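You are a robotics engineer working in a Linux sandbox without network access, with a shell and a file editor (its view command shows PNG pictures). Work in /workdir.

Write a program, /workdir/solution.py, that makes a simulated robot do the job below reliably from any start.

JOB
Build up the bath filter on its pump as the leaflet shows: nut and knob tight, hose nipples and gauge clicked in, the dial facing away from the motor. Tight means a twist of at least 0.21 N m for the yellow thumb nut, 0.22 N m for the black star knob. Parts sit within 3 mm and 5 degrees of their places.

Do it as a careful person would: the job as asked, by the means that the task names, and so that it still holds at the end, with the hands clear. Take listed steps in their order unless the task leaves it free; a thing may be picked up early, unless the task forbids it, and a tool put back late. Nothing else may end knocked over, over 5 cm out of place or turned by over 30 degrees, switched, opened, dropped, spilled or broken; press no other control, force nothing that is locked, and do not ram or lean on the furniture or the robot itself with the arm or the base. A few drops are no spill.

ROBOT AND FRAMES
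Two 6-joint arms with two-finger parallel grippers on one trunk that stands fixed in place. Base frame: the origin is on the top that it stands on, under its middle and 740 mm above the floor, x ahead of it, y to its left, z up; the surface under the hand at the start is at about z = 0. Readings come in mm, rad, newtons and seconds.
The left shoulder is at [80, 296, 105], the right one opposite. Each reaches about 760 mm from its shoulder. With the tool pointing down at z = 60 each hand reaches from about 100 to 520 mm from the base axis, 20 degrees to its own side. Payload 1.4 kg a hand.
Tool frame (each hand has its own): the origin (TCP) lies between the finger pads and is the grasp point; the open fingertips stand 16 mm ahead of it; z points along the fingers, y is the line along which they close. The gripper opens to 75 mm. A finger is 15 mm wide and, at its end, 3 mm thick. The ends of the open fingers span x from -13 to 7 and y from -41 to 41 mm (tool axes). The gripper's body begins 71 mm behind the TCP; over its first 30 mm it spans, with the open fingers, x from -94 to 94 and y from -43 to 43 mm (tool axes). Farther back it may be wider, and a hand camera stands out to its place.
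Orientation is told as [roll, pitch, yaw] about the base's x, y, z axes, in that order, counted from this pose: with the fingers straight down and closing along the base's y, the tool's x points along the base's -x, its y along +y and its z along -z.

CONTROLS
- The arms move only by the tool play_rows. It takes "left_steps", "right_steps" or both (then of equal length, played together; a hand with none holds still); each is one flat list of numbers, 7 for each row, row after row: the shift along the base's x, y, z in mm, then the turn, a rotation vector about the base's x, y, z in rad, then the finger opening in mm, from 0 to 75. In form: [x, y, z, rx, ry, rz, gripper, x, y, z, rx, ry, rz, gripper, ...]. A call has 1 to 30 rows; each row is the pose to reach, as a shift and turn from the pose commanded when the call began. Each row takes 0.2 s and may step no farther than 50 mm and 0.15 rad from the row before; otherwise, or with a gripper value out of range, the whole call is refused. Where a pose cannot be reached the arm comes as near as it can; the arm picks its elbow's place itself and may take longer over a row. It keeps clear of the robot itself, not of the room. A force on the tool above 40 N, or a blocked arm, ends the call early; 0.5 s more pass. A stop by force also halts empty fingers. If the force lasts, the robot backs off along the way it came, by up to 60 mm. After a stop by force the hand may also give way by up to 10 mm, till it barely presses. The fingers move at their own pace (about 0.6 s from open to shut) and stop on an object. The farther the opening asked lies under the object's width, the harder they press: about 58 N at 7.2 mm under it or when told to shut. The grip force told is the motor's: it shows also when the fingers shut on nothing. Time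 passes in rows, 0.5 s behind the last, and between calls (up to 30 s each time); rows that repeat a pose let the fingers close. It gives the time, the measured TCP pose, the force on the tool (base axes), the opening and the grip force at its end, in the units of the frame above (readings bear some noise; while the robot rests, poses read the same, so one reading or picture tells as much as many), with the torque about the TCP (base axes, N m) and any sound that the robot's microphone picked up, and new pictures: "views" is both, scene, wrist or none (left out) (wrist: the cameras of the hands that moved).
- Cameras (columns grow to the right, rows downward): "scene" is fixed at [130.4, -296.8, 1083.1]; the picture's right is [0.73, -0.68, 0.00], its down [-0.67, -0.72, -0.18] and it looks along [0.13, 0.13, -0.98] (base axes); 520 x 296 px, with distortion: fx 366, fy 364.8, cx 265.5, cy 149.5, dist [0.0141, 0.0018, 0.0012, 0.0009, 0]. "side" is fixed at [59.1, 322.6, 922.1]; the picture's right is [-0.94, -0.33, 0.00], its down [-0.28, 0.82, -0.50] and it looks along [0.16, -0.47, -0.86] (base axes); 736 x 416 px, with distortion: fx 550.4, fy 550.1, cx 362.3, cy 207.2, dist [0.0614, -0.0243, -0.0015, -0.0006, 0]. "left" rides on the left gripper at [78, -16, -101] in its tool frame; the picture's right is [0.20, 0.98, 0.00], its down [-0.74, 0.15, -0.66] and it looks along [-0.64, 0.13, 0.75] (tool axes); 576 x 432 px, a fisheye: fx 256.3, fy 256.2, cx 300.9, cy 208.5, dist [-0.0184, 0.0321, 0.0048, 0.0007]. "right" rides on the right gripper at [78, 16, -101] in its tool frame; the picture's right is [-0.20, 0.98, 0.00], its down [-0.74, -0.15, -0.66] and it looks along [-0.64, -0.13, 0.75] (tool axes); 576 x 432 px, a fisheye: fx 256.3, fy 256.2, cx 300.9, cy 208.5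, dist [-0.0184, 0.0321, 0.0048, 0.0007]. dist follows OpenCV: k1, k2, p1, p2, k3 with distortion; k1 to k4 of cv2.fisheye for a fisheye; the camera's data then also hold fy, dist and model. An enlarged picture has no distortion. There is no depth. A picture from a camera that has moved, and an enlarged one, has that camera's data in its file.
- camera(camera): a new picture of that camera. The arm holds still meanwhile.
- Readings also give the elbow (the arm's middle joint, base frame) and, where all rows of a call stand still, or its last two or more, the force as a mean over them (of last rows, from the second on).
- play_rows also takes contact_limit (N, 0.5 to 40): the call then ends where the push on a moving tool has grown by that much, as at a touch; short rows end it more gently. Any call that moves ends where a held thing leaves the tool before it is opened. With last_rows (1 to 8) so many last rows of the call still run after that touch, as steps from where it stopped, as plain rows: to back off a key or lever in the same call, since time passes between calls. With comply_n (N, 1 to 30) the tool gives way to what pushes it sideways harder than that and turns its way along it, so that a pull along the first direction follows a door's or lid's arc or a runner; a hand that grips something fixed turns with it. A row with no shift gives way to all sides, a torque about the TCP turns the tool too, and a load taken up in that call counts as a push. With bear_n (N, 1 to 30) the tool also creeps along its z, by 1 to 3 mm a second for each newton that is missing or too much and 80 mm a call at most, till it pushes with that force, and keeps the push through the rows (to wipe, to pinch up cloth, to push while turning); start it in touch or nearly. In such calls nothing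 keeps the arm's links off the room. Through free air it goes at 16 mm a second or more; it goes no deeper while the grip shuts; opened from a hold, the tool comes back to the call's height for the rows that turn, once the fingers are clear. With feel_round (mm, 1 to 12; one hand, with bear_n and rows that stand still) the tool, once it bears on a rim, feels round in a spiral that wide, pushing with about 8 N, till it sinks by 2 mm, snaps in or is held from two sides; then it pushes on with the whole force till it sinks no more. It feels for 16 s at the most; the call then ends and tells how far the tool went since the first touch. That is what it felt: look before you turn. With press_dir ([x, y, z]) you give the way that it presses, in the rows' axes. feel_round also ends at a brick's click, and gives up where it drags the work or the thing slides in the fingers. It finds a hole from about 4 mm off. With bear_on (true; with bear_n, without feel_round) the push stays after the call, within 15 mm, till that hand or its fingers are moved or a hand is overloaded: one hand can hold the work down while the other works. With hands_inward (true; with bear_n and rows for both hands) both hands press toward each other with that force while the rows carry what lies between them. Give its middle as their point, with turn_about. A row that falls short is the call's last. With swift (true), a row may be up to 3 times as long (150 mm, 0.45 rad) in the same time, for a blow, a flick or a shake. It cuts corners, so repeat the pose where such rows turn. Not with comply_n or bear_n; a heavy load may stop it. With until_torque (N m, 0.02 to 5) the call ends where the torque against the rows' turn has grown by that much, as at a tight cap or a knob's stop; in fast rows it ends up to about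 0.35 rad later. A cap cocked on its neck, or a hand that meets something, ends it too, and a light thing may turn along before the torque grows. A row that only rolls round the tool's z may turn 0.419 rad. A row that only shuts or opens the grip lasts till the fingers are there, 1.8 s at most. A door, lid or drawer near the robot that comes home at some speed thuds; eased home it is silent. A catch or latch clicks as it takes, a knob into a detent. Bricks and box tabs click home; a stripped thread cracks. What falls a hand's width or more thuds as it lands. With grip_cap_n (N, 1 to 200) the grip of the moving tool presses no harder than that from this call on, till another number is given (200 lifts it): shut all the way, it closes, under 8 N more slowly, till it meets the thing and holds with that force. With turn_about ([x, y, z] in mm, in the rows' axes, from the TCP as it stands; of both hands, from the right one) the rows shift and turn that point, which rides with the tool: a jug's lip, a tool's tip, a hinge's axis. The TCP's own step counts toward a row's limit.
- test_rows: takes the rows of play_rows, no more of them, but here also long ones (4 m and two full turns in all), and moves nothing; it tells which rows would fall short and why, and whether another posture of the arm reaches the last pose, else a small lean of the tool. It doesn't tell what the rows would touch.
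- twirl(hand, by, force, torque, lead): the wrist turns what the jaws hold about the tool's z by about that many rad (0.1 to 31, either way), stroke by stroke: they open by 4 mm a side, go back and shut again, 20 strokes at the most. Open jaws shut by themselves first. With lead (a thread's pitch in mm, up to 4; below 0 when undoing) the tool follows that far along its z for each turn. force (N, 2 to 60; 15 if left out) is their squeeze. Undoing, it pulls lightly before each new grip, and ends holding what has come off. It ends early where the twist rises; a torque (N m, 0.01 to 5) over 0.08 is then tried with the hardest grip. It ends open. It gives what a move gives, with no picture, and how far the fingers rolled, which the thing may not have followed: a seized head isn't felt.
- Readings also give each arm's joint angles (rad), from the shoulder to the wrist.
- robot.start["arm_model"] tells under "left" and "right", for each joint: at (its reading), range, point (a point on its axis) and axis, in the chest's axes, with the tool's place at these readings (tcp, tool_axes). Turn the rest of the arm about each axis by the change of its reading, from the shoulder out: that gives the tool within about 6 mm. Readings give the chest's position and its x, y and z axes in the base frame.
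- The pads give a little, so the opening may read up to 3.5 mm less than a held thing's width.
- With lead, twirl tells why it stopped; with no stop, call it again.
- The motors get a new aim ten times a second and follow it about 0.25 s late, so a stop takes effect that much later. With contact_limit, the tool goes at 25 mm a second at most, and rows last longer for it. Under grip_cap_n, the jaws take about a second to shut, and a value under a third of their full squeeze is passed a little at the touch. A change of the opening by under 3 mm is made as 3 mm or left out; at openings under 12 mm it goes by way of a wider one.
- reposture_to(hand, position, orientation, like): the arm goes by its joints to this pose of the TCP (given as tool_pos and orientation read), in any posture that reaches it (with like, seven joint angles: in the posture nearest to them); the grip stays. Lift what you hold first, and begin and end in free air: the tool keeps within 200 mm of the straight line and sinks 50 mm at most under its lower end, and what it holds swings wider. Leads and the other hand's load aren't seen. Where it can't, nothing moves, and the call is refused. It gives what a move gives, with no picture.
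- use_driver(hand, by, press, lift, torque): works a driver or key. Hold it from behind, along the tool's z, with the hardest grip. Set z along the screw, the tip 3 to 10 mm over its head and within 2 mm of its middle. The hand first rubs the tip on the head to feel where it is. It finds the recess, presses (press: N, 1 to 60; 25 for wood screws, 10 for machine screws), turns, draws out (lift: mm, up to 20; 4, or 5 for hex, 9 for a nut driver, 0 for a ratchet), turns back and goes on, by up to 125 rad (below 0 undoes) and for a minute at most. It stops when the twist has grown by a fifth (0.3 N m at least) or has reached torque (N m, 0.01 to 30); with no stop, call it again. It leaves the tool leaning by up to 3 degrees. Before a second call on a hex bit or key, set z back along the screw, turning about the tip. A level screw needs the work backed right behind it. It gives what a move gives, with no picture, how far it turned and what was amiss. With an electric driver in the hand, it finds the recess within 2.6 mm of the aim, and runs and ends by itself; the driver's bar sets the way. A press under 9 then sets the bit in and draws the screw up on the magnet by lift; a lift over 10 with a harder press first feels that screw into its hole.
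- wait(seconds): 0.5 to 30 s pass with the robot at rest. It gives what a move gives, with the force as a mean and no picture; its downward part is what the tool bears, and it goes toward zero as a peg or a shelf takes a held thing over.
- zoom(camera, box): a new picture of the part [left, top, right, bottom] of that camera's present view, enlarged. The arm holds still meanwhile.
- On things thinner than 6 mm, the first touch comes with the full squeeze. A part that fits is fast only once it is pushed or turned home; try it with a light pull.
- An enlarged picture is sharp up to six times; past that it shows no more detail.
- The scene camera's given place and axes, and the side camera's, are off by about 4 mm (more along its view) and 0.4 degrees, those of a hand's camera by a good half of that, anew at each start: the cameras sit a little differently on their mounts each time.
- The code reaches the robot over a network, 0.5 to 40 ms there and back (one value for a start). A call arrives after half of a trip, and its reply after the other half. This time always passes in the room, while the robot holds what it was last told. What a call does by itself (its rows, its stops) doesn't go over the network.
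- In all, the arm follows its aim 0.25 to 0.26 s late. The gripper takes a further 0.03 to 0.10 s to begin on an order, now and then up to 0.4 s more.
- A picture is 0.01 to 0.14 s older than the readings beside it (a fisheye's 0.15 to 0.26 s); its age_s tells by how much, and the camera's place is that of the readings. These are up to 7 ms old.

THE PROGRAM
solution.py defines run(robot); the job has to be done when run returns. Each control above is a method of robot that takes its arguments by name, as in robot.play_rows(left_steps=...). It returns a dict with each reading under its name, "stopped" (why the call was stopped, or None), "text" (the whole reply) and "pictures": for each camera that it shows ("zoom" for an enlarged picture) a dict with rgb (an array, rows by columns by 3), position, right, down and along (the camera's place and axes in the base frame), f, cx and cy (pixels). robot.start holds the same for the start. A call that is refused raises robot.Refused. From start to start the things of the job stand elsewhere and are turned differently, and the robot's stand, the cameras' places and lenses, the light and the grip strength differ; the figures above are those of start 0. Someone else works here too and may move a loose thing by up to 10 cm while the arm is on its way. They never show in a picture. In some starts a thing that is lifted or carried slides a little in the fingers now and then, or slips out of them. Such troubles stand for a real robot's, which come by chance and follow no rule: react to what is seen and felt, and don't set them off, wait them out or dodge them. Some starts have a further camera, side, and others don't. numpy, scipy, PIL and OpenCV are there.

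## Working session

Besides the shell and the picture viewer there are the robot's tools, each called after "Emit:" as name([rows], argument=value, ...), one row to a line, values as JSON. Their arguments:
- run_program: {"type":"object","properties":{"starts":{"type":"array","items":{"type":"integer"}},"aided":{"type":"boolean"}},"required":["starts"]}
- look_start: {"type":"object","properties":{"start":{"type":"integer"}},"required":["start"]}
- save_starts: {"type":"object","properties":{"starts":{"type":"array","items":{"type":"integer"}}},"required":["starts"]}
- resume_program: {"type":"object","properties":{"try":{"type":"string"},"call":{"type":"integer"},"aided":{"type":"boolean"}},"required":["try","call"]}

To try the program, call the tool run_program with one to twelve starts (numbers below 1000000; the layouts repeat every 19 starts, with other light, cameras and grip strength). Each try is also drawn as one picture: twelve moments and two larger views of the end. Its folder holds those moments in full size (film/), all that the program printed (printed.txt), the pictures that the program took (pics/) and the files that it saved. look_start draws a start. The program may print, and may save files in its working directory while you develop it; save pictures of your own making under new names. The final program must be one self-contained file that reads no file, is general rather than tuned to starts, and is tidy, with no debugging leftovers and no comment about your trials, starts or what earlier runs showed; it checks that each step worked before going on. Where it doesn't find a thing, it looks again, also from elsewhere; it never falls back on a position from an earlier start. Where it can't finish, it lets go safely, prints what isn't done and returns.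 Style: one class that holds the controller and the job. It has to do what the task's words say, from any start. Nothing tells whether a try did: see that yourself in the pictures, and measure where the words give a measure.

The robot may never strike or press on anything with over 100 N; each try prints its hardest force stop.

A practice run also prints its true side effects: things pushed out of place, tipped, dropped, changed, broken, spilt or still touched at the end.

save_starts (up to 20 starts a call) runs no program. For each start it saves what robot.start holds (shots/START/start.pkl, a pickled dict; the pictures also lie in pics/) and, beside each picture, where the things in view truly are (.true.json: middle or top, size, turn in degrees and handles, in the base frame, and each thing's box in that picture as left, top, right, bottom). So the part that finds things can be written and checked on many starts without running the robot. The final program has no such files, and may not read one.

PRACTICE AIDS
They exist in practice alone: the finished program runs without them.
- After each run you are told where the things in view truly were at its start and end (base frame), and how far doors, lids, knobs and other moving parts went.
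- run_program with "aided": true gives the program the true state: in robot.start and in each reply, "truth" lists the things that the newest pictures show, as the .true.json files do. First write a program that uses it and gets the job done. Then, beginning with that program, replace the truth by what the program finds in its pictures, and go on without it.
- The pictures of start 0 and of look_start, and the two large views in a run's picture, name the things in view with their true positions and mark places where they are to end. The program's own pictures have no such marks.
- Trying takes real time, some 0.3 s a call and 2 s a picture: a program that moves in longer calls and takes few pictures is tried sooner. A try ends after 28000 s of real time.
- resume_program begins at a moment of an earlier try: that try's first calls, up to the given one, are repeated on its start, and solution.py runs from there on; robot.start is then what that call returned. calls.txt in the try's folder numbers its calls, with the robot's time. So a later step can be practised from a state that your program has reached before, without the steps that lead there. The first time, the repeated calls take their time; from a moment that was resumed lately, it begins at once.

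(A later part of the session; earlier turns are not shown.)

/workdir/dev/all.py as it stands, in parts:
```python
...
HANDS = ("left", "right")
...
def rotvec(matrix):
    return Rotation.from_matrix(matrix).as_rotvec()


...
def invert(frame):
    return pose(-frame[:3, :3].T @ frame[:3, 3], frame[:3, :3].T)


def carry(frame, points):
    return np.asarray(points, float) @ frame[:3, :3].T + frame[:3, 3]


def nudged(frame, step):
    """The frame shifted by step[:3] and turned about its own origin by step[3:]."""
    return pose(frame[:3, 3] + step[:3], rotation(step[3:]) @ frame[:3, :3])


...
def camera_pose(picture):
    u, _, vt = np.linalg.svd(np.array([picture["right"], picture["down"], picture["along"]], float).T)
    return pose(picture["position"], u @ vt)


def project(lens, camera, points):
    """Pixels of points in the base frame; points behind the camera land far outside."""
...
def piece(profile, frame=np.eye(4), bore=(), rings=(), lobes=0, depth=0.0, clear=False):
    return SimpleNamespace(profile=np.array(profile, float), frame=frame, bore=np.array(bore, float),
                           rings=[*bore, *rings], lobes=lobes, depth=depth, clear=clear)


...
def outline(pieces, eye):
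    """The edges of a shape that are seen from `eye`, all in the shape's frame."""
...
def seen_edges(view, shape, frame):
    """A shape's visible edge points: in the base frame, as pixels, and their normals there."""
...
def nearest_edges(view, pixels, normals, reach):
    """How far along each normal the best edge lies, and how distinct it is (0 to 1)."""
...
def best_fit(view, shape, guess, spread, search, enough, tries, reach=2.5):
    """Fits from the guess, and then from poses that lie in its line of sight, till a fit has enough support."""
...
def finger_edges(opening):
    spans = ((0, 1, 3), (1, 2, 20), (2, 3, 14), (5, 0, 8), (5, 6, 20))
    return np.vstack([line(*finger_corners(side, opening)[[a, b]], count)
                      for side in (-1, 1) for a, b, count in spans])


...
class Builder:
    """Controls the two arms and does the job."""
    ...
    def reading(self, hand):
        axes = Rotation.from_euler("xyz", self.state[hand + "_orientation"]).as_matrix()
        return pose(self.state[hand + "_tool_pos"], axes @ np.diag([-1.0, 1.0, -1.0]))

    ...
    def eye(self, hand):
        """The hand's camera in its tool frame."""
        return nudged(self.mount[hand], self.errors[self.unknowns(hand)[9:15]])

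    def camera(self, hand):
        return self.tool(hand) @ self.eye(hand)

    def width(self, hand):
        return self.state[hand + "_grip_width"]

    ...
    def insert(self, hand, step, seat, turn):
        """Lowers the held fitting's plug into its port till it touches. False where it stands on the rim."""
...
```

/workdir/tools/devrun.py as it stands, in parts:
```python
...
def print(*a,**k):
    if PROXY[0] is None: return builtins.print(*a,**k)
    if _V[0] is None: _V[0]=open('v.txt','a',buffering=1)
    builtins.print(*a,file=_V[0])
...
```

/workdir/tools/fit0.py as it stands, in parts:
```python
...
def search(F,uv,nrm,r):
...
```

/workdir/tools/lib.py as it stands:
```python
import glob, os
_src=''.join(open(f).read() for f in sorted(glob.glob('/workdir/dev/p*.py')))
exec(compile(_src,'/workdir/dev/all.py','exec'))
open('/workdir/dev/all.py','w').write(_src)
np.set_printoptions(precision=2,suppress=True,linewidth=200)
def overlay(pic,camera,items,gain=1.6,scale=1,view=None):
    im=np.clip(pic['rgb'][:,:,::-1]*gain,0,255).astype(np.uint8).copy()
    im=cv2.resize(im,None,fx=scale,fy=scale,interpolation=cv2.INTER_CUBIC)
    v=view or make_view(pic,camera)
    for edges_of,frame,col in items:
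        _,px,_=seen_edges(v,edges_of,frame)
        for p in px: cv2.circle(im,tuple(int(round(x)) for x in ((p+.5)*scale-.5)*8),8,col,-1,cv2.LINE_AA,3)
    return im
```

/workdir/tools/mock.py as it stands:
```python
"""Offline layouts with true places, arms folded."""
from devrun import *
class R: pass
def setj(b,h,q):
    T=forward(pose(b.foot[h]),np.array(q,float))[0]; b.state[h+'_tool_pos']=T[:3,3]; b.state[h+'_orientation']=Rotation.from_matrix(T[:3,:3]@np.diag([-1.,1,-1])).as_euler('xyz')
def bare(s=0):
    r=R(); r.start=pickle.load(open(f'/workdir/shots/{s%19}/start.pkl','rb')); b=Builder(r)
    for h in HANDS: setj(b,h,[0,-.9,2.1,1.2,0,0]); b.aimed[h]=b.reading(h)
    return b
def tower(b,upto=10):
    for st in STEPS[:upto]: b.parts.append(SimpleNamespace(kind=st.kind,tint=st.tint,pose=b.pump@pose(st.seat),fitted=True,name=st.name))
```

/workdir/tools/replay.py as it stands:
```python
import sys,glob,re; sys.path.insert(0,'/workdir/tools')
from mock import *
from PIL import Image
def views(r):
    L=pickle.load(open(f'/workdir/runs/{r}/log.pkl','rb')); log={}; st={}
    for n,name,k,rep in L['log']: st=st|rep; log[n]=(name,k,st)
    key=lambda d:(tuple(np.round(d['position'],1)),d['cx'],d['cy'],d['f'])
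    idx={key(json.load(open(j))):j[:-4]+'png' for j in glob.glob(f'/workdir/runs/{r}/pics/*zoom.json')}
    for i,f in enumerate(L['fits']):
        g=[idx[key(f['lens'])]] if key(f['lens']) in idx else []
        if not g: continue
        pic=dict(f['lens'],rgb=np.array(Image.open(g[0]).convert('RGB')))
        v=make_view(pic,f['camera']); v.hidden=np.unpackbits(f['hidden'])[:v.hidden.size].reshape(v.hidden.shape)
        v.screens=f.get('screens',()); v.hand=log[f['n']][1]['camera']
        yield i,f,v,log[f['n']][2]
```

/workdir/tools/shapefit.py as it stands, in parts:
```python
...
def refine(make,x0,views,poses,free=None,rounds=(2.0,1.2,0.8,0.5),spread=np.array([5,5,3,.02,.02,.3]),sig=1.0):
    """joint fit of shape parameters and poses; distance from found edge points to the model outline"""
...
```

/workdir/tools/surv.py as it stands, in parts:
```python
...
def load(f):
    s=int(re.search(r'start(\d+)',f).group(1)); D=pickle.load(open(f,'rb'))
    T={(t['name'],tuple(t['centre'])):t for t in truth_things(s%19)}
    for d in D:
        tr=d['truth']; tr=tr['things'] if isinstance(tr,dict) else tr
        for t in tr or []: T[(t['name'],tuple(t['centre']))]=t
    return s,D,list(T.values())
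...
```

View /workdir/view/a.png

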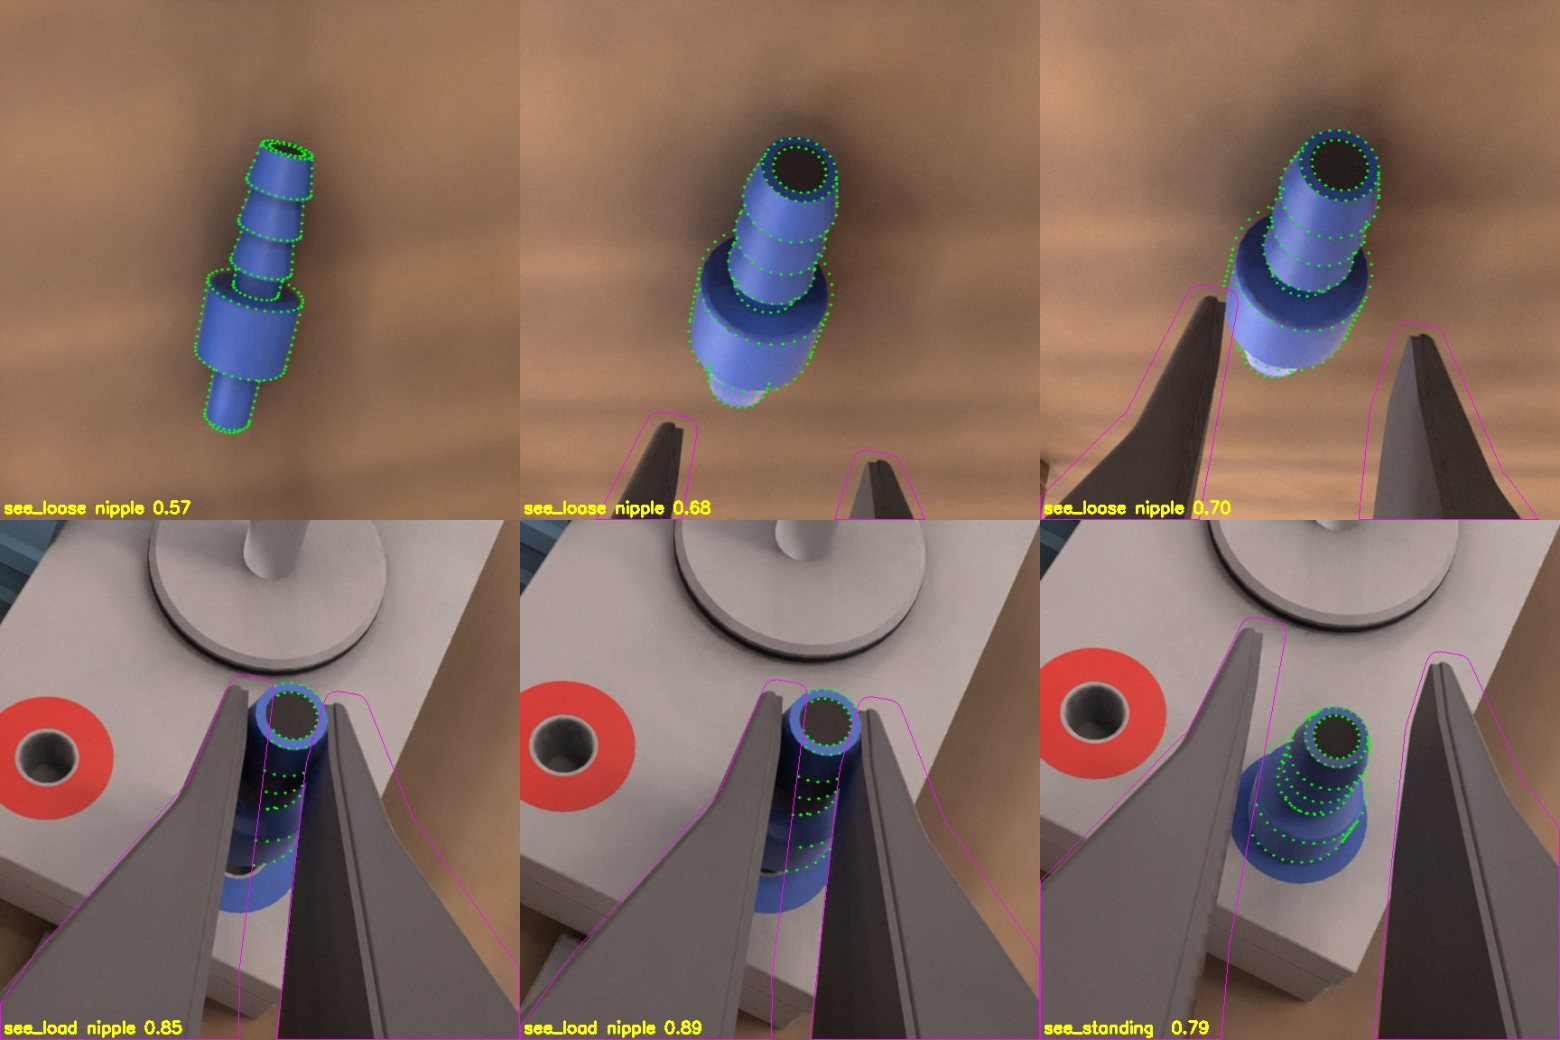

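```bash
cd /workdir; export OMP_NUM_THREADS=1 OPENBLAS_NUM_THREADS=1; python3 - <<'E'
import sys,glob; sys.path.insert(0,'tools')
from lib import *
import pickle
np.set_printoptions(precision=1,suppress=True,linewidth=200)
for r in sorted(glob.glob('runs/026_*'))[:9]+['runs/027_start37']:
    fs=sorted(glob.glob(r+'/cp*.pkl'),key=lambda f:int(f.split('cp')[1][:-4]))
    for h in HANDS:
        out=[];first=None
        for f in fs:
            b=Builder.__new__(Builder); b.__dict__.update(pickle.load(open(f,'rb'))['b'])
            if h not in b.calibrated: continue
            e=b.eye(h)
            if first is None: first=e
            out.append(carry(e@invert(first),(2,0,10))-(2,0,10))
        if out: print(r[-2:],h,out[len(out)//3],out[2*len(out)//3],out[-1],np.degrees(rotvec(e[:3,:3]@first[:3,:3].T)))
E
cat > tools/calnip2.py <<'E'
import sys; sys.path.insert(0,'/workdir/tools')
from replay import *
from shapefit import refine
def make(x):
    rp,ch,rc0,lp,rc,lc,rn,ln,rb,rs,l2,l3,rt,bore=x
    return [piece([(0,rc0),(ch,rp),(lp,rp)]),piece([(lp,rc),(lc,rc)]),piece([(lc,rn),(ln,rn)]),piece([(ln,rb),(l2,rs)]),piece([(l2,rb),(l3,rs)]),piece([(l3,rb),(54,rt)],rings=[(54,bore)])]
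x0=[4.8,1.5,3.3,16,9.5,29.6,4.5,34.3,6.1,5,41,47.7,4.9,3.4]
V=[];P=[]
for r in sys.argv[1:]:
    for i,f,v,st in views(r):
        if f['kind']=='nipple' and f['who'] in('see_loose',) and f['support']>.55 and len(V)<22 and i%2: V.append(v);P.append(f['pose'])
print(len(V))
x,Q=refine(make,x0,V,P,rounds=(1.2,.8,.6,.4,.4),spread=np.array([8,8,8,.05,.05,.05]))
print(x.round(2))
for p,q in zip(P,Q): print((invert(p)@q)[:3,3].round(1),end=' ')
T=[cv2.resize(overlay(v.lens,v.camera,[(lambda e:outline(make(x),e),q,(0,255,0))],gain=1.3,view=v),(520,520)) for v,q in list(zip(V,Q))[:6]]
cv2.imwrite('view/a.png',np.vstack([np.hstack(T[:3]),np.hstack(T[3:])]))
E
time python3 tools/calnip2.py 027_start37 027_start24 027_start20 027_start36 027_start28
```

```text
19 left [-0. -0.  0.] [-0. -0.  0.] [-0.8 -0.4 -0.5] [ 0.1 -0.   0.1]
19 right [-0.1  0.   0. ] [-0.4  0.   0.1] [-1.3  0.5 -0.4] [-0.1 -0.  -0.1]
20 left [-0. -0. -0.] [ 0. -0. -0.] [ 0.  -0.1 -0. ] [ 0. -0.  0.]
21 right [-0. -0. -0.] [-0.7 -0.   0.2] [-1.6  0.1 -0.7] [-0.2 -0.1 -0. ]
22 left [ 0.  0. -0.] [-0.4 -0.3  0.1] [-1.1 -0.7 -0.4] [-0.1 -0.2  0.2]
23 left [ 0. -0. -0.] [ 0.  0. -0.] [-0.  0.  0.] [0. 0. 0.]
23 right [-0. -0. -0.] [ 0.4  0.2 -0.3] [ 0.2  0.3 -0.7] [ 0.  -0.1 -0.1]
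24 right [0. 0. 0.] [-0.6  0.   0.2] [-1.3 -0.  -0.1] [-0.1  0.2  0. ]
25 left [0. 0. 0.] [0. 0. 0.] [0. 0. 0.] [0. 0. 0.]
25 right [0. 0. 0.] [-0.5  0.1  0.2] [-0.6  0.7  0.7] [-0.2 -0.2 -0.2]
28 right [-0.  0.  0.] [-0.5 -0.3  0.1] [-1.2 -0.3  0.1] [-0.2 -0.   0.1]
29 left [-0.1  0.   0.1] [-0.5  0.1  0.2] [-1.   0.1 -0.2] [ 0.1  0.  -0. ]
29 right [ 0. -0.  0.] [-0.  -0.1  0. ] [-0.  -0.1  0. ] [0. 0. 0.]
37 left [-0.   0.1 -0. ] [-0.8  0.1 -0.3] [-0.8  0.1 -0.3] [-0.1 -0.2 -0.1]
37 right [-0.1  0.2 -0.3] [ 0.2  0.1 -0.5] [ 0.2  0.1 -0.5] [-0.2 -0.1 -0.1]
Still running in the background as job /tmp/bash_jobs.1000/e2fa9ee31a76 (pid 7583).
```

```bash
cd /workdir; kill -- -$(cat /tmp/bash_jobs.1000/e2fa9ee31a76/pid); export OMP_NUM_THREADS=1 OPENBLAS_NUM_THREADS=1; cat > tools/shapefit.py <<'E'
from lib import *
import lib
from scipy.spatial import cKDTree
_ring=lib.ring
lib.ring=lambda c,r,n,*a:_ring(c,r,40,*a)
_line=lib.line
lib.line=lambda a,b,n:_line(a,b,6)
def refine(make,x0,views,poses,rounds=(2.0,1.2,0.8,0.5),spread=np.array([5,5,3,.02,.02,.3]),sig=1.0):
    """joint fit of shape parameters and poses (Gauss-Newton)"""
    x0=np.array(x0,float); x=x0.copy(); n=len(x); steps=np.zeros((len(views),6)); N=n+6*len(views)
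    for reach in rounds:
        rows=[]
        for j,(v,g,s) in enumerate(zip(views,poses,steps)):
            P=nudged(g,s); sc=v.lens['f']/np.linalg.norm(P[:3,3]-v.camera[:3,3])
            pts,px,nr=seen_edges(v,lambda e:outline(make(x),e),P); off,d=nearest_edges(v,px,nr,max(2,reach*sc))
            loc=carry(invert(P),pts); eye=carry(invert(P),v.camera[:3,3])
            pull=np.stack([((project(v.lens,v.camera,pts+.01*a)-px)*nr).sum(1) for a in np.eye(3)],1)/.01
            J=np.zeros((len(pts),N)); J[:,n+6*j:n+6*j+6]=np.c_[pull,np.cross(pts-P[:3,3],pull)]
            for k in range(n):
                y=x.copy(); y[k]+=.01; E=outline(make(y),eye); dist,i=cKDTree(E[:,:3]).query(loc); dd=(E[i,:3]-loc)/.01; dd[dist>.05]=0
                J[:,k]=((dd@P[:3,:3].T)*pull).sum(1)
            rows.append((J,off,d,np.full(len(d),max(reach*sc/3,.7))))
        J,off,d,wd=(np.concatenate(c) for c in zip(*rows)); pr=np.r_[np.full(n,1/sig**2),np.tile(1/spread**2,len(views))]; now=np.r_[x-x0,steps.ravel()]; z=np.zeros(N)
        for _ in range(5):
            w=d/(1+((J@z-off)/wd)**2)**2; z=np.linalg.solve(J.T@(w[:,None]*J)+np.diag(pr),J.T@(w*off)-pr*now)
        x=x+z[:n]; steps=steps+z[n:].reshape(-1,6); print(x.round(2),'rms %.2f'%np.sqrt(np.average((J@z-off)**2,weights=w)))
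    return x,[nudged(g,s) for g,s in zip(poses,steps)]
E
time timeout 500 python3 tools/calnip2.py 027_start37 027_start24 027_start20 027_start36 027_start28
```

```text
22
[ 5.03  1.45  3.76 15.02  9.46 29.04  4.74 33.4   6.22  4.83 40.46 47.49  4.85  3.48] rms 0.75
[ 5.05  1.5   3.79 15.06  9.51 29.05  4.78 33.39  6.24  4.82 40.45 47.48  4.87  3.5 ] rms 0.57
[ 5.05  1.52  3.8  15.09  9.51 29.13  4.81 33.41  6.24  4.81 40.48 47.5   4.86  3.5 ] rms 0.48
[ 5.06  1.53  3.81 15.11  9.51 29.22  4.84 33.44  6.23  4.79 40.5  47.52  4.86  3.49] rms 0.38
[ 5.05  1.53  3.81 15.12  9.51 29.24  4.86 33.44  6.22  4.77 40.5  47.52  4.86  3.48] rms 0.37
[ 5.05  1.53  3.81 15.12  9.51 29.24  4.86 33.44  6.22  4.77 40.5  47.52  4.86  3.48]
[-0.6 -0.  -0.5] [-1.  -0.3 -3. ] [-1.3 -0.1  0.6] [-1.3  0.   0.6] [ 0.4 -0.1 -0.3] [ 0.7 -0.1 -1.5] [-2.   0.2 -0.4] [-2.1  0.3 -0.4] [ 0.7 -0.1 -2. ] [-0.9 -0.5  0.5] [ 1.   0.3 -2.1] [ 1.6  0.4 -3.1] [ 0.  -0.   0.1] [ 0.7  0.7 -3.5] [-0.4 -0.   0.1] [ 0.   0.  -0.2] [ 0.7 -0.1 -1.6] [-1.3  0.2  0.9] [ 1.1 -0.3 -2.7] [-0.2  0.1  0.1] [-0.5 -0.   0.4] [ 0.4  0.1 -1.3] 
real	0m41.019s
user	0m39.027s
sys	0m1.676s
```

View /workdir/view/a.png

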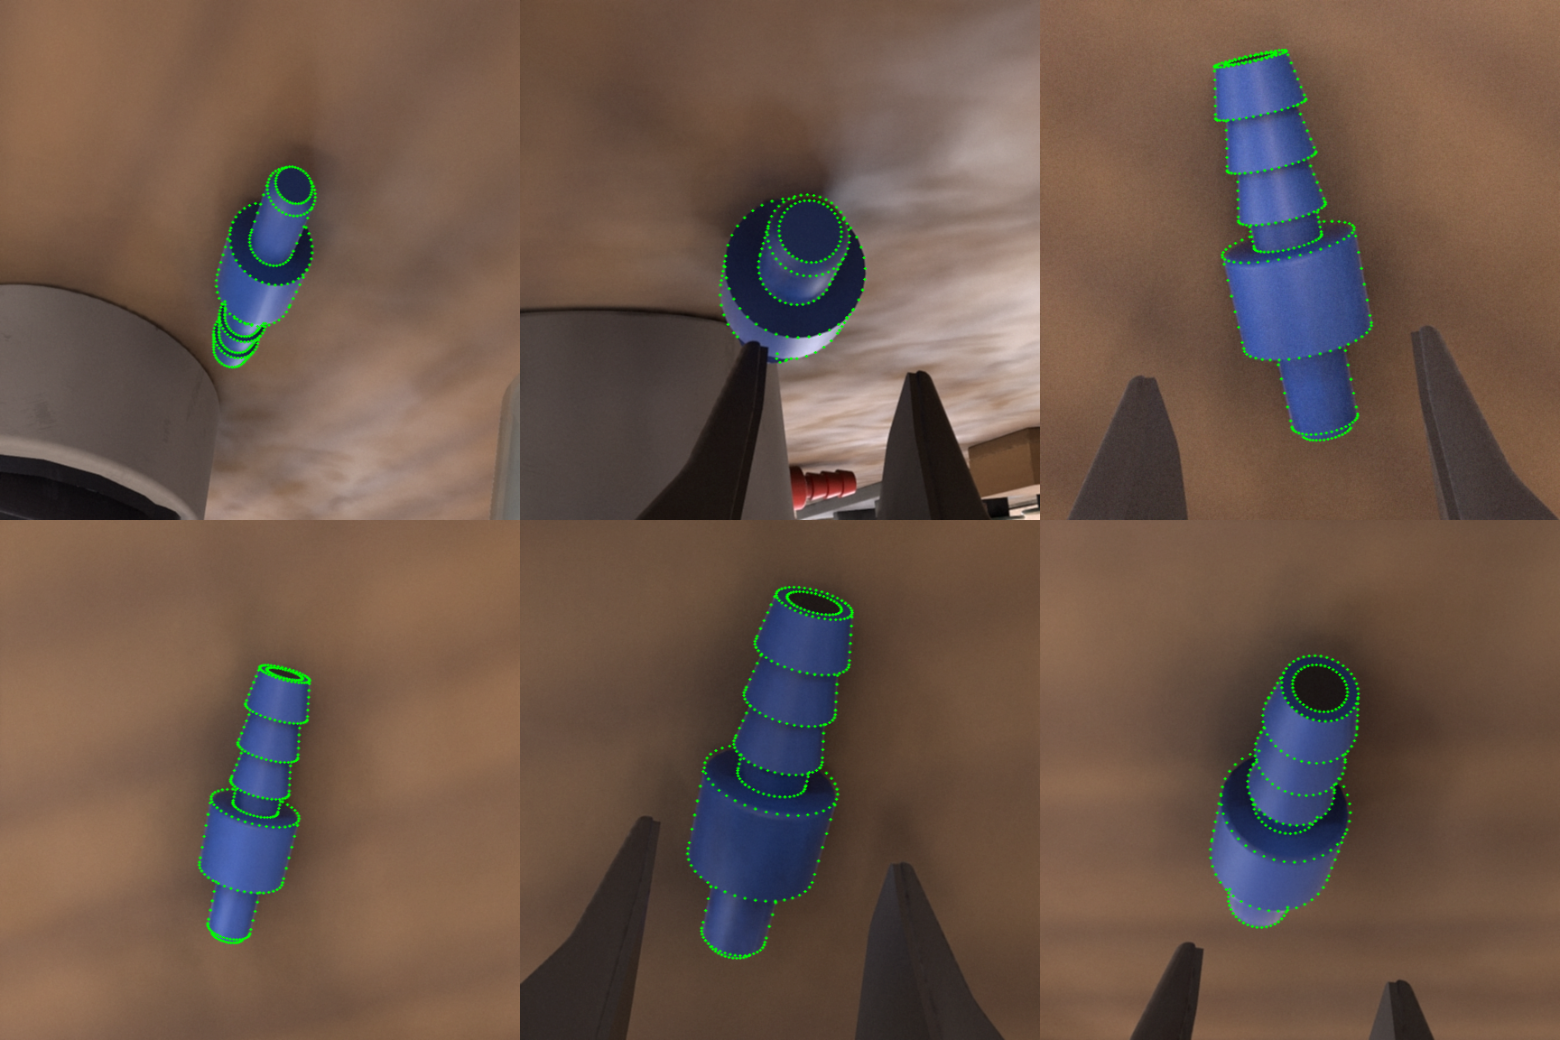

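```bash
cd /workdir; grep -n "gauge" runs/027_start24/v.txt | grep fit | cut -c1-140;  grep -n "gauge" runs/027_start22/v.txt | grep fit | cut -c1-140; python3 - <<'E'
import cv2,numpy as np,re
T=[]
for r in ('24','22'):
    L=[l for l in open(f'runs/027_start{r}/v.txt') if 'gauge' in l and 'fit' in l]
    a=[int(re.search(r'fit(\d+)',l)[1]) for l in L if 'see_loose' in l]; b=[int(re.search(r'fit(\d+)',l)[1]) for l in L if 'see_load' in l]
    a=[k for k in a if k<b[0]]
    for k in (a[-3],a[-1],b[-1]):
        im=cv2.imread(f'runs/027_start{r}/f{k:03d}.jpg'); T.append(cv2.resize(im,(520,520)))
cv2.imwrite('view/a.png',np.vstack([np.hstack(T[:3]),np.hstack(T[3:])]))
E
```

```text
16:   [56] fit8 see_loose gauge step [0.59 8.23 2.17] [-0.21  1.2   1.66] sup 0.75 n 165 sur 1.4
17:   [59] fit9 see_loose gauge step [-1.57 -1.08 -0.9 ] [-0.07 -0.06  0.58] sup 0.70 n 138 sur 1.1
18:   [62] fit10 see_loose gauge step [-0.72 -0.26 -0.25] [ 0.07 -0.02 -0.15] sup 0.76 n 134 sur 0.5
21:   [70] fit12 see_load gauge step [-2.62 -0.59  1.65] [ 0.05  0.19 -0.18] sup 0.87 n 76 sur 4.8
23:   [73] fit14 see_load gauge step [-2.75 -0.75  1.72] [0.13 0.23 0.17] sup 0.95 n 76 sur 4.9
25:   [77] fit16 see_load gauge step [-2.56 -0.39  1.52] [-0.05  0.17 -0.07] sup 0.88 n 77 sur 4.4
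29:   [82] fit19 witness gauge step [ 2.61 -1.18  2.06] [-1.13 -1.64 -0.29] sup 0.54 n 183 sur 1.3
30:WIT gauge right 30 sight [-0.18 -0.88 -0.44] tip off [-0.31 -2.85  2.06] sd [0.09 0.31 0.15] turn [-1.91  0.56 -0.29] sup 0.54 n 183 | be
33:   [87] fit22 witness gauge step [ 0.72 -1.48  2.55] [-1.91 -0.72  0.2 ] sup 0.51 n 150 sur 1.2
34:WIT gauge right 30 sight [-0.89 -0.13 -0.44] tip off [-1.18 -1.15  2.55] sd [0.35 0.07 0.15] turn [-1.28  1.59  0.2 ] sup 0.51 n 150 | be
18:   [63] fit8 see_loose gauge step [ 0.41 -1.28  0.48] [-0.28  0.04  2.43] sup 0.77 n 163 sur 0.5
19:   [66] fit9 see_loose gauge step [1.25 0.99 0.43] [ 0.2   0.42 -0.32] sup 0.69 n 132 sur 1.3
24:   [71] fit10 see_loose gauge step [-1.82 -5.08 -0.68] [-0.54  0.26 -0.65] sup 0.69 n 209 sur 1.2
25:   [74] fit11 see_loose gauge step [-6.5   6.28  0.57] [-0.01  0.06 -2.2 ] sup 0.09 n 209 sur 3.8
32:   [90] fit12 see_loose gauge step [ 0.12 -7.82  0.1 ] [-1.46  0.17 -1.37] sup 0.63 n 210 sur 1.5
33:   [93] fit13 see_loose gauge step [2.09 1.75 1.17] [ 0.98  0.05 -0.19] sup 0.71 n 190 sur 1.6
34:   [96] fit14 see_loose gauge step [0.19 0.08 0.08] [0.51 0.15 0.02] sup 0.72 n 189 sur 0.8
39:   [111] fit15 see_loose gauge step [12.26 12.12  1.13] [  0.76  -0.49 -12.94] sup 0.56 n 150 sur 2.2
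40:   [114] fit16 see_loose gauge step [-3.47 -0.13 -0.77] [ 0.3  -0.15  1.02] sup 0.63 n 142 sur 1.8
41:   [117] fit17 see_loose gauge step [ 1.26 -1.52  1.04] [-0.45  0.68 -1.54] sup 0.69 n 137 sur 2.2
44:   [127] fit19 see_load gauge step [-0.8  -1.14  0.48] [-0.   -0.36  0.03] sup 0.82 n 80 sur 3.1
46:   [131] fit21 see_load gauge step [-0.78 -2.12  0.27] [ 0.35 -0.36  0.6 ] sup 0.81 n 81 sur 4.5
48:   [134] fit23 see_load gauge step [-0.92 -1.3   0.37] [-0.07 -0.44 -0.21] sup 0.81 n 81 sur 4.1
52:   [139] fit26 witness gauge step [11.44  5.42  5.35] [ 8.25 -9.64 -1.21] sup 0.63 n 143 sur 5.9
53:WIT gauge right 30 sight [-0.46 -0.77 -0.44] tip off [ -3.47 -12.17   5.35] sd [0.17 0.3  0.17] turn [-12.69   0.16  -1.21] sup 0.63 n 14
56:   [144] fit29 witness gauge step [4.96 0.87 5.6 ] [ 2.3  -4.74  0.3 ] sup 0.52 n 148 sur 2.9
57:WIT gauge right 30 sight [-0.78  0.02 -0.63] tip off [-2.64 -4.28  5.6 ] sd [0.27 0.1  0.15] turn [-5.07  1.43  0.3 ] sup 0.52 n 148 | be
```

View /workdir/view/a.png

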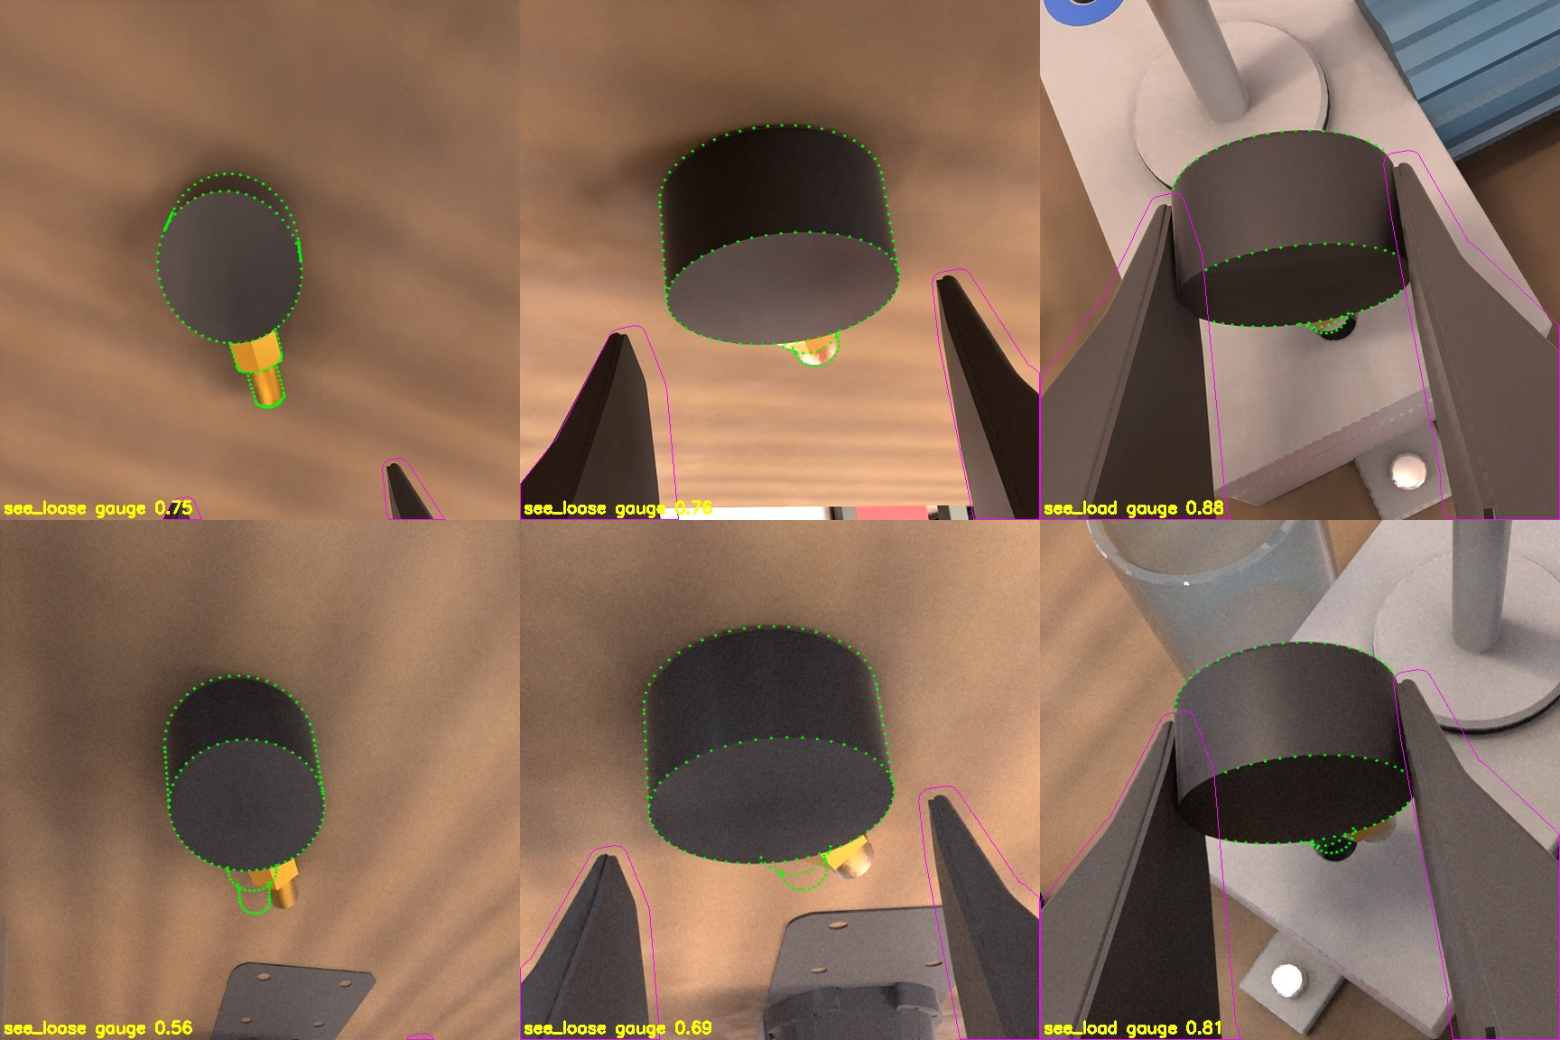

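```bash
cd /workdir; export OMP_NUM_THREADS=1 OPENBLAS_NUM_THREADS=1; cat > tools/fing.py <<'E'
import sys; sys.path.insert(0,'/workdir/tools')
from replay import *
r=sys.argv[1]
fs=sorted(glob.glob(f'runs/{r}/cp*.pkl'),key=lambda f:int(f.split('cp')[1][:-4]))
b=Builder.__new__(Builder); b.__dict__.update(pickle.load(open(fs[0],'rb'))['b'])
for i,f,v,st in views(r):
    if f['who'] not in('see_load','see_loose','see_standing','see_fingers'): continue
    b.state.update(st); h=v.hand
    v.camera=b.eye(h)@invert(b.reading(h)@b.mount[h])@camera_pose(v.lens); v.hidden[:]=0; v.screens=()
    out=[]
    for side in(0,1):
        E=np.split(finger_edges(b.width(h)),2)[side]
        g=best_fit(v,lambda e:E,np.eye(4),np.diag([1.5,2,.3,.003,.003,.003])**2,4,.8,4)
        out.append('%s %.2f %d'%(g.step[:2].round(1),g.support,g.count))
    print(f['n'],h[0],f['who'][4:],f['kind'],'w %.1f'%b.width(h),'F',st[h+'_finger_force'],'closing z %.2f'%b.reading(h)[2,1],*out)
E
python3 tools/fing.py 027_start24 | head -60
```

```text
33 l fingers  w 75.1 F 0.1 closing z 0.00 [-0.  -0.1] 0.90 60 [ 0.1 -0.1] 0.95 62
45 r fingers  w 75.1 F 0.0 closing z 0.01 [0.1 0.1] 0.92 65 [-0.1  0. ] 0.94 62
56 r loose gauge w 52.1 F 0.0 closing z -0.02 [0. 0.] 0.00 0 [ 0.2 -0.7] 0.89 28
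59 r loose gauge w 52.1 F 0.1 closing z -0.04 [ 0.6 -1.4] 1.00 36 [ 0.3 -0.7] 0.89 44
62 r loose gauge w 52.1 F 0.1 closing z -0.03 [ 0.9 -1.4] 1.00 44 [ 1.  -1.1] 0.98 46
70 r load gauge w 38.9 F 34.2 closing z -0.02 [ 0.  -0.2] 0.84 59 [-0.1 -0.3] 0.92 61
73 r load gauge w 38.9 F 33.7 closing z -0.03 [-0.  -0.1] 0.83 58 [-0.1 -0.3] 0.95 61
77 r load gauge w 38.9 F 33.7 closing z -0.03 [ 0.1 -0. ] 0.86 58 [-0.  -0.1] 0.89 61
96 r standing  w 51.8 F 0.1 closing z -0.04 [ 0.4 -0.3] 0.95 41 [ 0.4 -0.2] 0.91 57
100 r standing  w 29.4 F 0.0 closing z -0.03 [-0.  0.] 0.92 25 [0.3 0.3] 0.97 35
110 r standing  w 30.0 F 0.1 closing z 0.04 [-0.6 -1.4] 0.94 34 [-0.1 -1.3] 0.98 42
114 r loose nipple w 30.0 F 0.2 closing z -0.04 [0. 0.] 0.00 0 [0. 0.] 0.00 0
117 r loose nipple w 30.0 F 0.1 closing z -0.03 [0. 0.] 0.00 0 [0. 0.] 0.00 0
120 r loose nipple w 30.0 F 0.1 closing z -0.03 [0.3 0.3] 0.97 34 [0.7 0.6] 0.90 42
133 r loose nipple w 23.5 F 0.1 closing z -0.04 [0. 0.] 0.00 0 [0. 0.] 0.00 0
136 r loose nipple w 23.5 F 0.1 closing z -0.04 [0. 0.] 0.00 0 [1.1 0.4] 0.77 26
139 r loose nipple w 23.5 F 0.0 closing z -0.04 [ 0.5 -0.1] 0.97 39 [0.7 0.3] 0.73 45
149 r load nipple w 11.1 F 36.9 closing z 0.04 [-0.4 -1.1] 0.85 61 [ 1.5 -1.5] 0.75 63
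153 r load nipple w 11.1 F 37.1 closing z 0.06 [-0.8 -1.6] 0.89 62 [ 0.2 -2.1] 0.70 63
173 r load nipple w 11.1 F 36.3 closing z 0.06 [-0.7 -1.5] 0.87 63 [ 0.5 -2. ] 0.64 64
176 r load nipple w 11.1 F 36.6 closing z 0.06 [-0.6 -1.5] 0.86 63 [ 1.4 -2.1] 0.72 64
183 r load nipple w 11.1 F 36.9 closing z 0.05 [-0.4 -1. ] 0.90 63 [ 0.4 -1.6] 0.63 63
183 r load nipple w 11.1 F 36.9 closing z 0.05 [-0.4 -1. ] 0.90 63 [ 0.4 -1.6] 0.63 63
186 r load nipple w 11.1 F 36.7 closing z 0.05 [-0.6 -1.2] 0.89 63 [ 0.8 -1.7] 0.69 65
193 r load nipple w 11.1 F 36.8 closing z 0.04 [-0.4 -1.2] 0.89 62 [ 1.  -1.7] 0.77 64
196 r load nipple w 11.1 F 36.8 closing z 0.04 [-0.6 -1.1] 0.87 62 [ 0.9 -1.5] 0.71 64
203 r load nipple w 11.1 F 37.3 closing z 0.05 [-0.5 -1.2] 0.85 62 [ 1.  -1.7] 0.80 64
207 r load nipple w 11.1 F 36.9 closing z 0.04 [-0.7 -1.2] 0.87 62 [ 0.3 -1.6] 0.65 64
214 r load nipple w 11.1 F 36.6 closing z 0.04 [-0.6 -1.2] 0.90 62 [ 0.9 -1.7] 0.77 64
214 r load nipple w 11.1 F 36.6 closing z 0.04 [-0.6 -1.2] 0.90 62 [ 0.9 -1.7] 0.77 64
218 r load nipple w 11.1 F 37.2 closing z 0.03 [-0.8 -0.9] 0.94 63 [ 1.  -1.4] 0.75 65
245 r loose nipple w 23.2 F 0.0 closing z 0.02 [0. 0.] 0.00 0 [0. 0.] 0.00 0
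248 r loose nipple w 23.2 F 0.1 closing z -0.00 [0. 0.] 0.00 0 [ 0.3 -0.4] 0.80 20
252 r loose nipple w 23.2 F 0.0 closing z 0.00 [-0.1  0. ] 0.97 37 [0.2 0. ] 0.76 42
261 r load nipple w 11.1 F 36.9 closing z 0.04 [-0.9 -1.2] 0.92 60 [ 0.4 -1.5] 0.71 62
265 r load nipple w 11.1 F 36.4 closing z 0.05 [-0.5 -1.6] 0.90 60 [ 1. -2.] 0.65 62
272 r standing  w 23.2 F 0.0 closing z 0.05 [-0.9 -1.3] 0.98 53 [-0.9 -1.2] 0.78 61
276 r standing  w 20.0 F 0.1 closing z 0.00 [-0.9 -0.4] 0.93 27 [-0.6 -0.1] 0.85 35
284 r standing  w 20.8 F 0.1 closing z 0.01 [-1.  -0.6] 0.97 35 [-0.9 -0.4] 0.90 41
288 r loose nipple w 30.8 F 0.1 closing z -0.04 [0. 0.] 0.00 0 [0. 0.] 0.00 0
297 r loose nipple w 17.8 F 0.0 closing z -0.05 [0. 0.] 0.00 0 [0. 0.] 0.00 0
300 r loose nipple w 17.8 F 0.1 closing z -0.05 [0. 0.] 0.00 0 [0. 0.] 0.00 0
303 r loose nipple w 17.8 F 0.0 closing z -0.05 [ 0.9 -0.6] 0.96 23 [ 1.1 -0.3] 0.87 31
321 l loose nipple w 22.7 F 0.1 closing z -0.02 [0. 0.] 0.00 0 [0. 0.] 0.00 0
324 l loose nipple w 22.7 F 0.2 closing z -0.02 [-0.2  0.3] 0.80 25 [-0.6  0.4] 0.93 15
327 l loose nipple w 22.7 F 0.1 closing z -0.02 [-0.3  0.3] 0.78 46 [-0.9  0.3] 0.97 39
337 l load nipple w 11.1 F 37.9 closing z 0.05 [0.4 1.4] 0.63 62 [0.5 1.3] 0.95 59
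340 l load nipple w 11.1 F 37.7 closing z 0.05 [0.7 1.5] 0.64 62 [0.7 1.3] 0.93 59
343 l load nipple w 11.1 F 37.7 closing z 0.05 [0.6 1.5] 0.64 62 [0.5 1.4] 0.97 59
363 l standing  w 23.2 F 0.1 closing z 0.06 [0.4 1.8] 0.75 61 [0.4 1.6] 0.98 55
369 r standing  w 21.1 F 0.1 closing z -0.00 [-0.6 -0.2] 0.96 28 [-0.4 -0. ] 0.89 36
376 r standing  w 20.8 F 0.2 closing z -0.00 [-0.7 -0.1] 0.94 34 [-0.8  0.1] 0.90 40
```

```bash
cd /workdir; export OMP_NUM_THREADS=1 OPENBLAS_NUM_THREADS=1; cat > tools/fing2.py <<'E'
import sys; sys.path.insert(0,'/workdir/tools')
from replay import *
r=sys.argv[1]
fs=sorted(glob.glob(f'runs/{r}/cp*.pkl'),key=lambda f:int(f.split('cp')[1][:-4]))
b=Builder.__new__(Builder); b.__dict__.update(pickle.load(open(fs[0],'rb'))['b'])
L=pickle.load(open(f'/workdir/runs/{r}/log.pkl','rb')); args={n:k for n,name,k,rep in L['log']}
seen=set()
for i,f,v,st in views(r):
    if f['who'] not in('see_load','see_loose','see_standing','see_fingers') or f['n'] in seen: continue
    seen.add(f['n']); b.state.update(st); h=v.hand
    rel=invert(b.reading(h)@b.mount[h])@camera_pose(v.lens); box=np.array(args[f['n']]['box'])
    px=project(b.lens[h],np.eye(4),rel[:3,2]*100)[0]
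    print(f['n'],h[0],f['who'][4:],rel[:3,3].round(2),'centre px off',(px-(box[:2]+box[2:])/2).round(2),'right',rel[:3,0].round(4),v.lens['cx'],v.lens['cy'],v.lens['f'],'box',box.round(1))
print(v.lens['right'],v.lens['position'],st[h+'_orientation'],st[h+'_tool_pos'],st[h+'_joint angles'])
E
python3 tools/fing2.py 027_start24 | awk 'NR<19 || NR>40'
```

```text
33 l fingers [-0.7   0.06 -0.2 ] centre px off [-0.2   4.08] right [ 1. -0.  0.] 287.8 297.5 529.4 box [182.7  86.9 419.1 323.3]
45 r fingers [-0.32 -0.17  0.27] centre px off [1.84 4.05] right [1. 0. 0.] 293.2 299.1 523.8 box [179.9  85.4 418.1 323.6]
56 r loose [-1.59 -0.66 -1.19] centre px off [  9.32 103.97] right [ 1.  0. -0.] 320.3 617.8 637.2 box [205.2  18.6 378.2 191.6]
59 r loose [-1.61 -0.53 -1.59] centre px off [ 3.61 67.49] right [1. 0. 0.] 302.6 543.6 835.3 box [221.2  65.6 373.3 217.7]
62 r loose [-1.92 -0.74 -1.37] centre px off [ 2.42 42.32] right [ 1.  0. -0.] 297.4 464.8 971.0 box [229.6  97.9 367.8 236.1]
70 r load [-0.9  -0.36  0.34] centre px off [-2.13 11.52] right [ 1.  0. -0.] 278.3 330.7 898.7 box [227.  121.5 379.5 274. ]
73 r load [-0.94 -0.09  0.47] centre px off [-1.69  9.22] right [ 1.  0. -0.] 279.0 324.0 918.5 box [228.1 124.7 378.  274.5]
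77 r load [-0.94 -0.39  0.23] centre px off [-1.73  9.46] right [ 1.  0. -0.] 278.3 323.8 919.2 box [228.3 124.8 378.1 274.6]
96 r standing [-1.06 -0.34  0.28] centre px off [-10.91  -4.42] right [ 1.  0. -0.] 238.4 266.7 986.6 box [242.2 143.2 382.5 283.5]
100 r standing [-0.2  -0.18 -0.39] centre px off [ 7.45 79.84] right [ 1. -0.  0.] 318.7 597.4 843.7 box [220.3  55.7 366.5 201.9]
110 r standing [-1.69  0.62  0.25] centre px off [11.34 71.78] right [ 1.  0. -0.] 333.0 563.2 827.0 box [214.2  61.  365.3 212.2]
114 r loose [-0.29 -0.21 -1.  ] centre px off [ 11.75 103.69] right [1. 0. 0.] 344.2 741.8 967.0 box [228.9  45.  348.9 165. ]
117 r loose [-0.2  -0.55 -0.78] centre px off [10.92 83.76] right [ 1. -0.  0.] 343.8 691.7 1100.6 box [233.1  68.2 346.6 181.7]
120 r loose [-0.02 -0.54 -0.64] centre px off [ 6.02 55.96] right [ 1. -0.  0.] 318.9 559.7 1129.3 box [235.3  93.4 354.1 212.1]
133 r loose [-0.45 -0.47 -1.09] centre px off [ 12.79 122.27] right [ 1. -0.  0.] 344.7 778.9 856.7 box [225.4  24.  350.4 149. ]
136 r loose [-0.31 -0.95 -1.3 ] centre px off [ 6.66 69.42] right [ 1. -0.  0.] 326.3 661.5 1271.5 box [242.4  87.9 345.7 191.3]
139 r loose [-0.44 -0.77 -1.25] centre px off [ 1.4  44.44] right [ 1. -0.  0.] 296.1 525.1 1289.7 box [246.  111.3 352.9 218.2]
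149 r load [-1.99  0.67 -0.07] centre px off [-0.78 11.93] right [ 1.  0. -0.] 279.6 343.6 1121.7 box [240.1 134.3 365.1 259.4]
303 r loose [-1.11 -1.06 -1.06] centre px off [10.48 71.07] right [ 1.  0. -0.] 339.7 621.1 1083.3 box [230.8  78.6 350.  197.8]
321 l loose [-0.71  0.27  1.18] centre px off [-15.8  139.86] right [ 1. -0. -0.] 222.0 809.2 771.5 box [253.    5.9 380.5 133.4]
324 l loose [-0.74  0.24  1.21] centre px off [-4.41 74.97] right [ 1. -0. -0.] 263.3 667.7 1190.1 box [251.1  80.  359.8 188.8]
327 l loose [-0.75  0.35  1.02] centre px off [-0.6  45.63] right [ 1. -0.  0.] 285.1 516.3 1216.1 box [245.  107.7 357.8 220.5]
337 l load [0.12 0.35 0.72] centre px off [ 4.69 12.56] right [ 1.  0. -0.] 305.1 344.0 1062.7 box [231.6 130.6 362.8 261.8]
340 l load [0.26 0.16 0.81] centre px off [ 2.74 13.37] right [ 1.  0. -0.] 295.8 346.8 1052.2 box [233.  129.3 365.3 261.6]
343 l load [0.22 0.22 0.93] centre px off [ 2.26 13.29] right [ 1.  0. -0.] 293.5 346.5 1055.0 box [233.6 129.5 365.7 261.6]
363 l standing [0.39 0.4  0.77] centre px off [4.93 2.72] right [ 1.  0. -0.] 306.7 299.5 1097.5 box [232.8 141.9 361.  270.1]
369 r standing [-0.58  0.22  0.26] centre px off [ 3.82 64.94] right [ 1.  0. -0.] 306.2 592.9 1081.3 box [236.3  82.9 358.  204.5]
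376 r standing [-0.47  0.39  0.27] centre px off [ 3.8  60.19] right [ 1.  0. -0.] 305.1 562.9 1045.6 box [234.   85.  360.6 211.6]
[-0.38  0.93  0.03] [ 223.2 -180.3  195.9] [-0.002, -0.134, 0.592] [307.3, -144.1, 107.5] [0.565, 0.122, 0.0, 1.751, 1.134, 1.569, -0.026]
```

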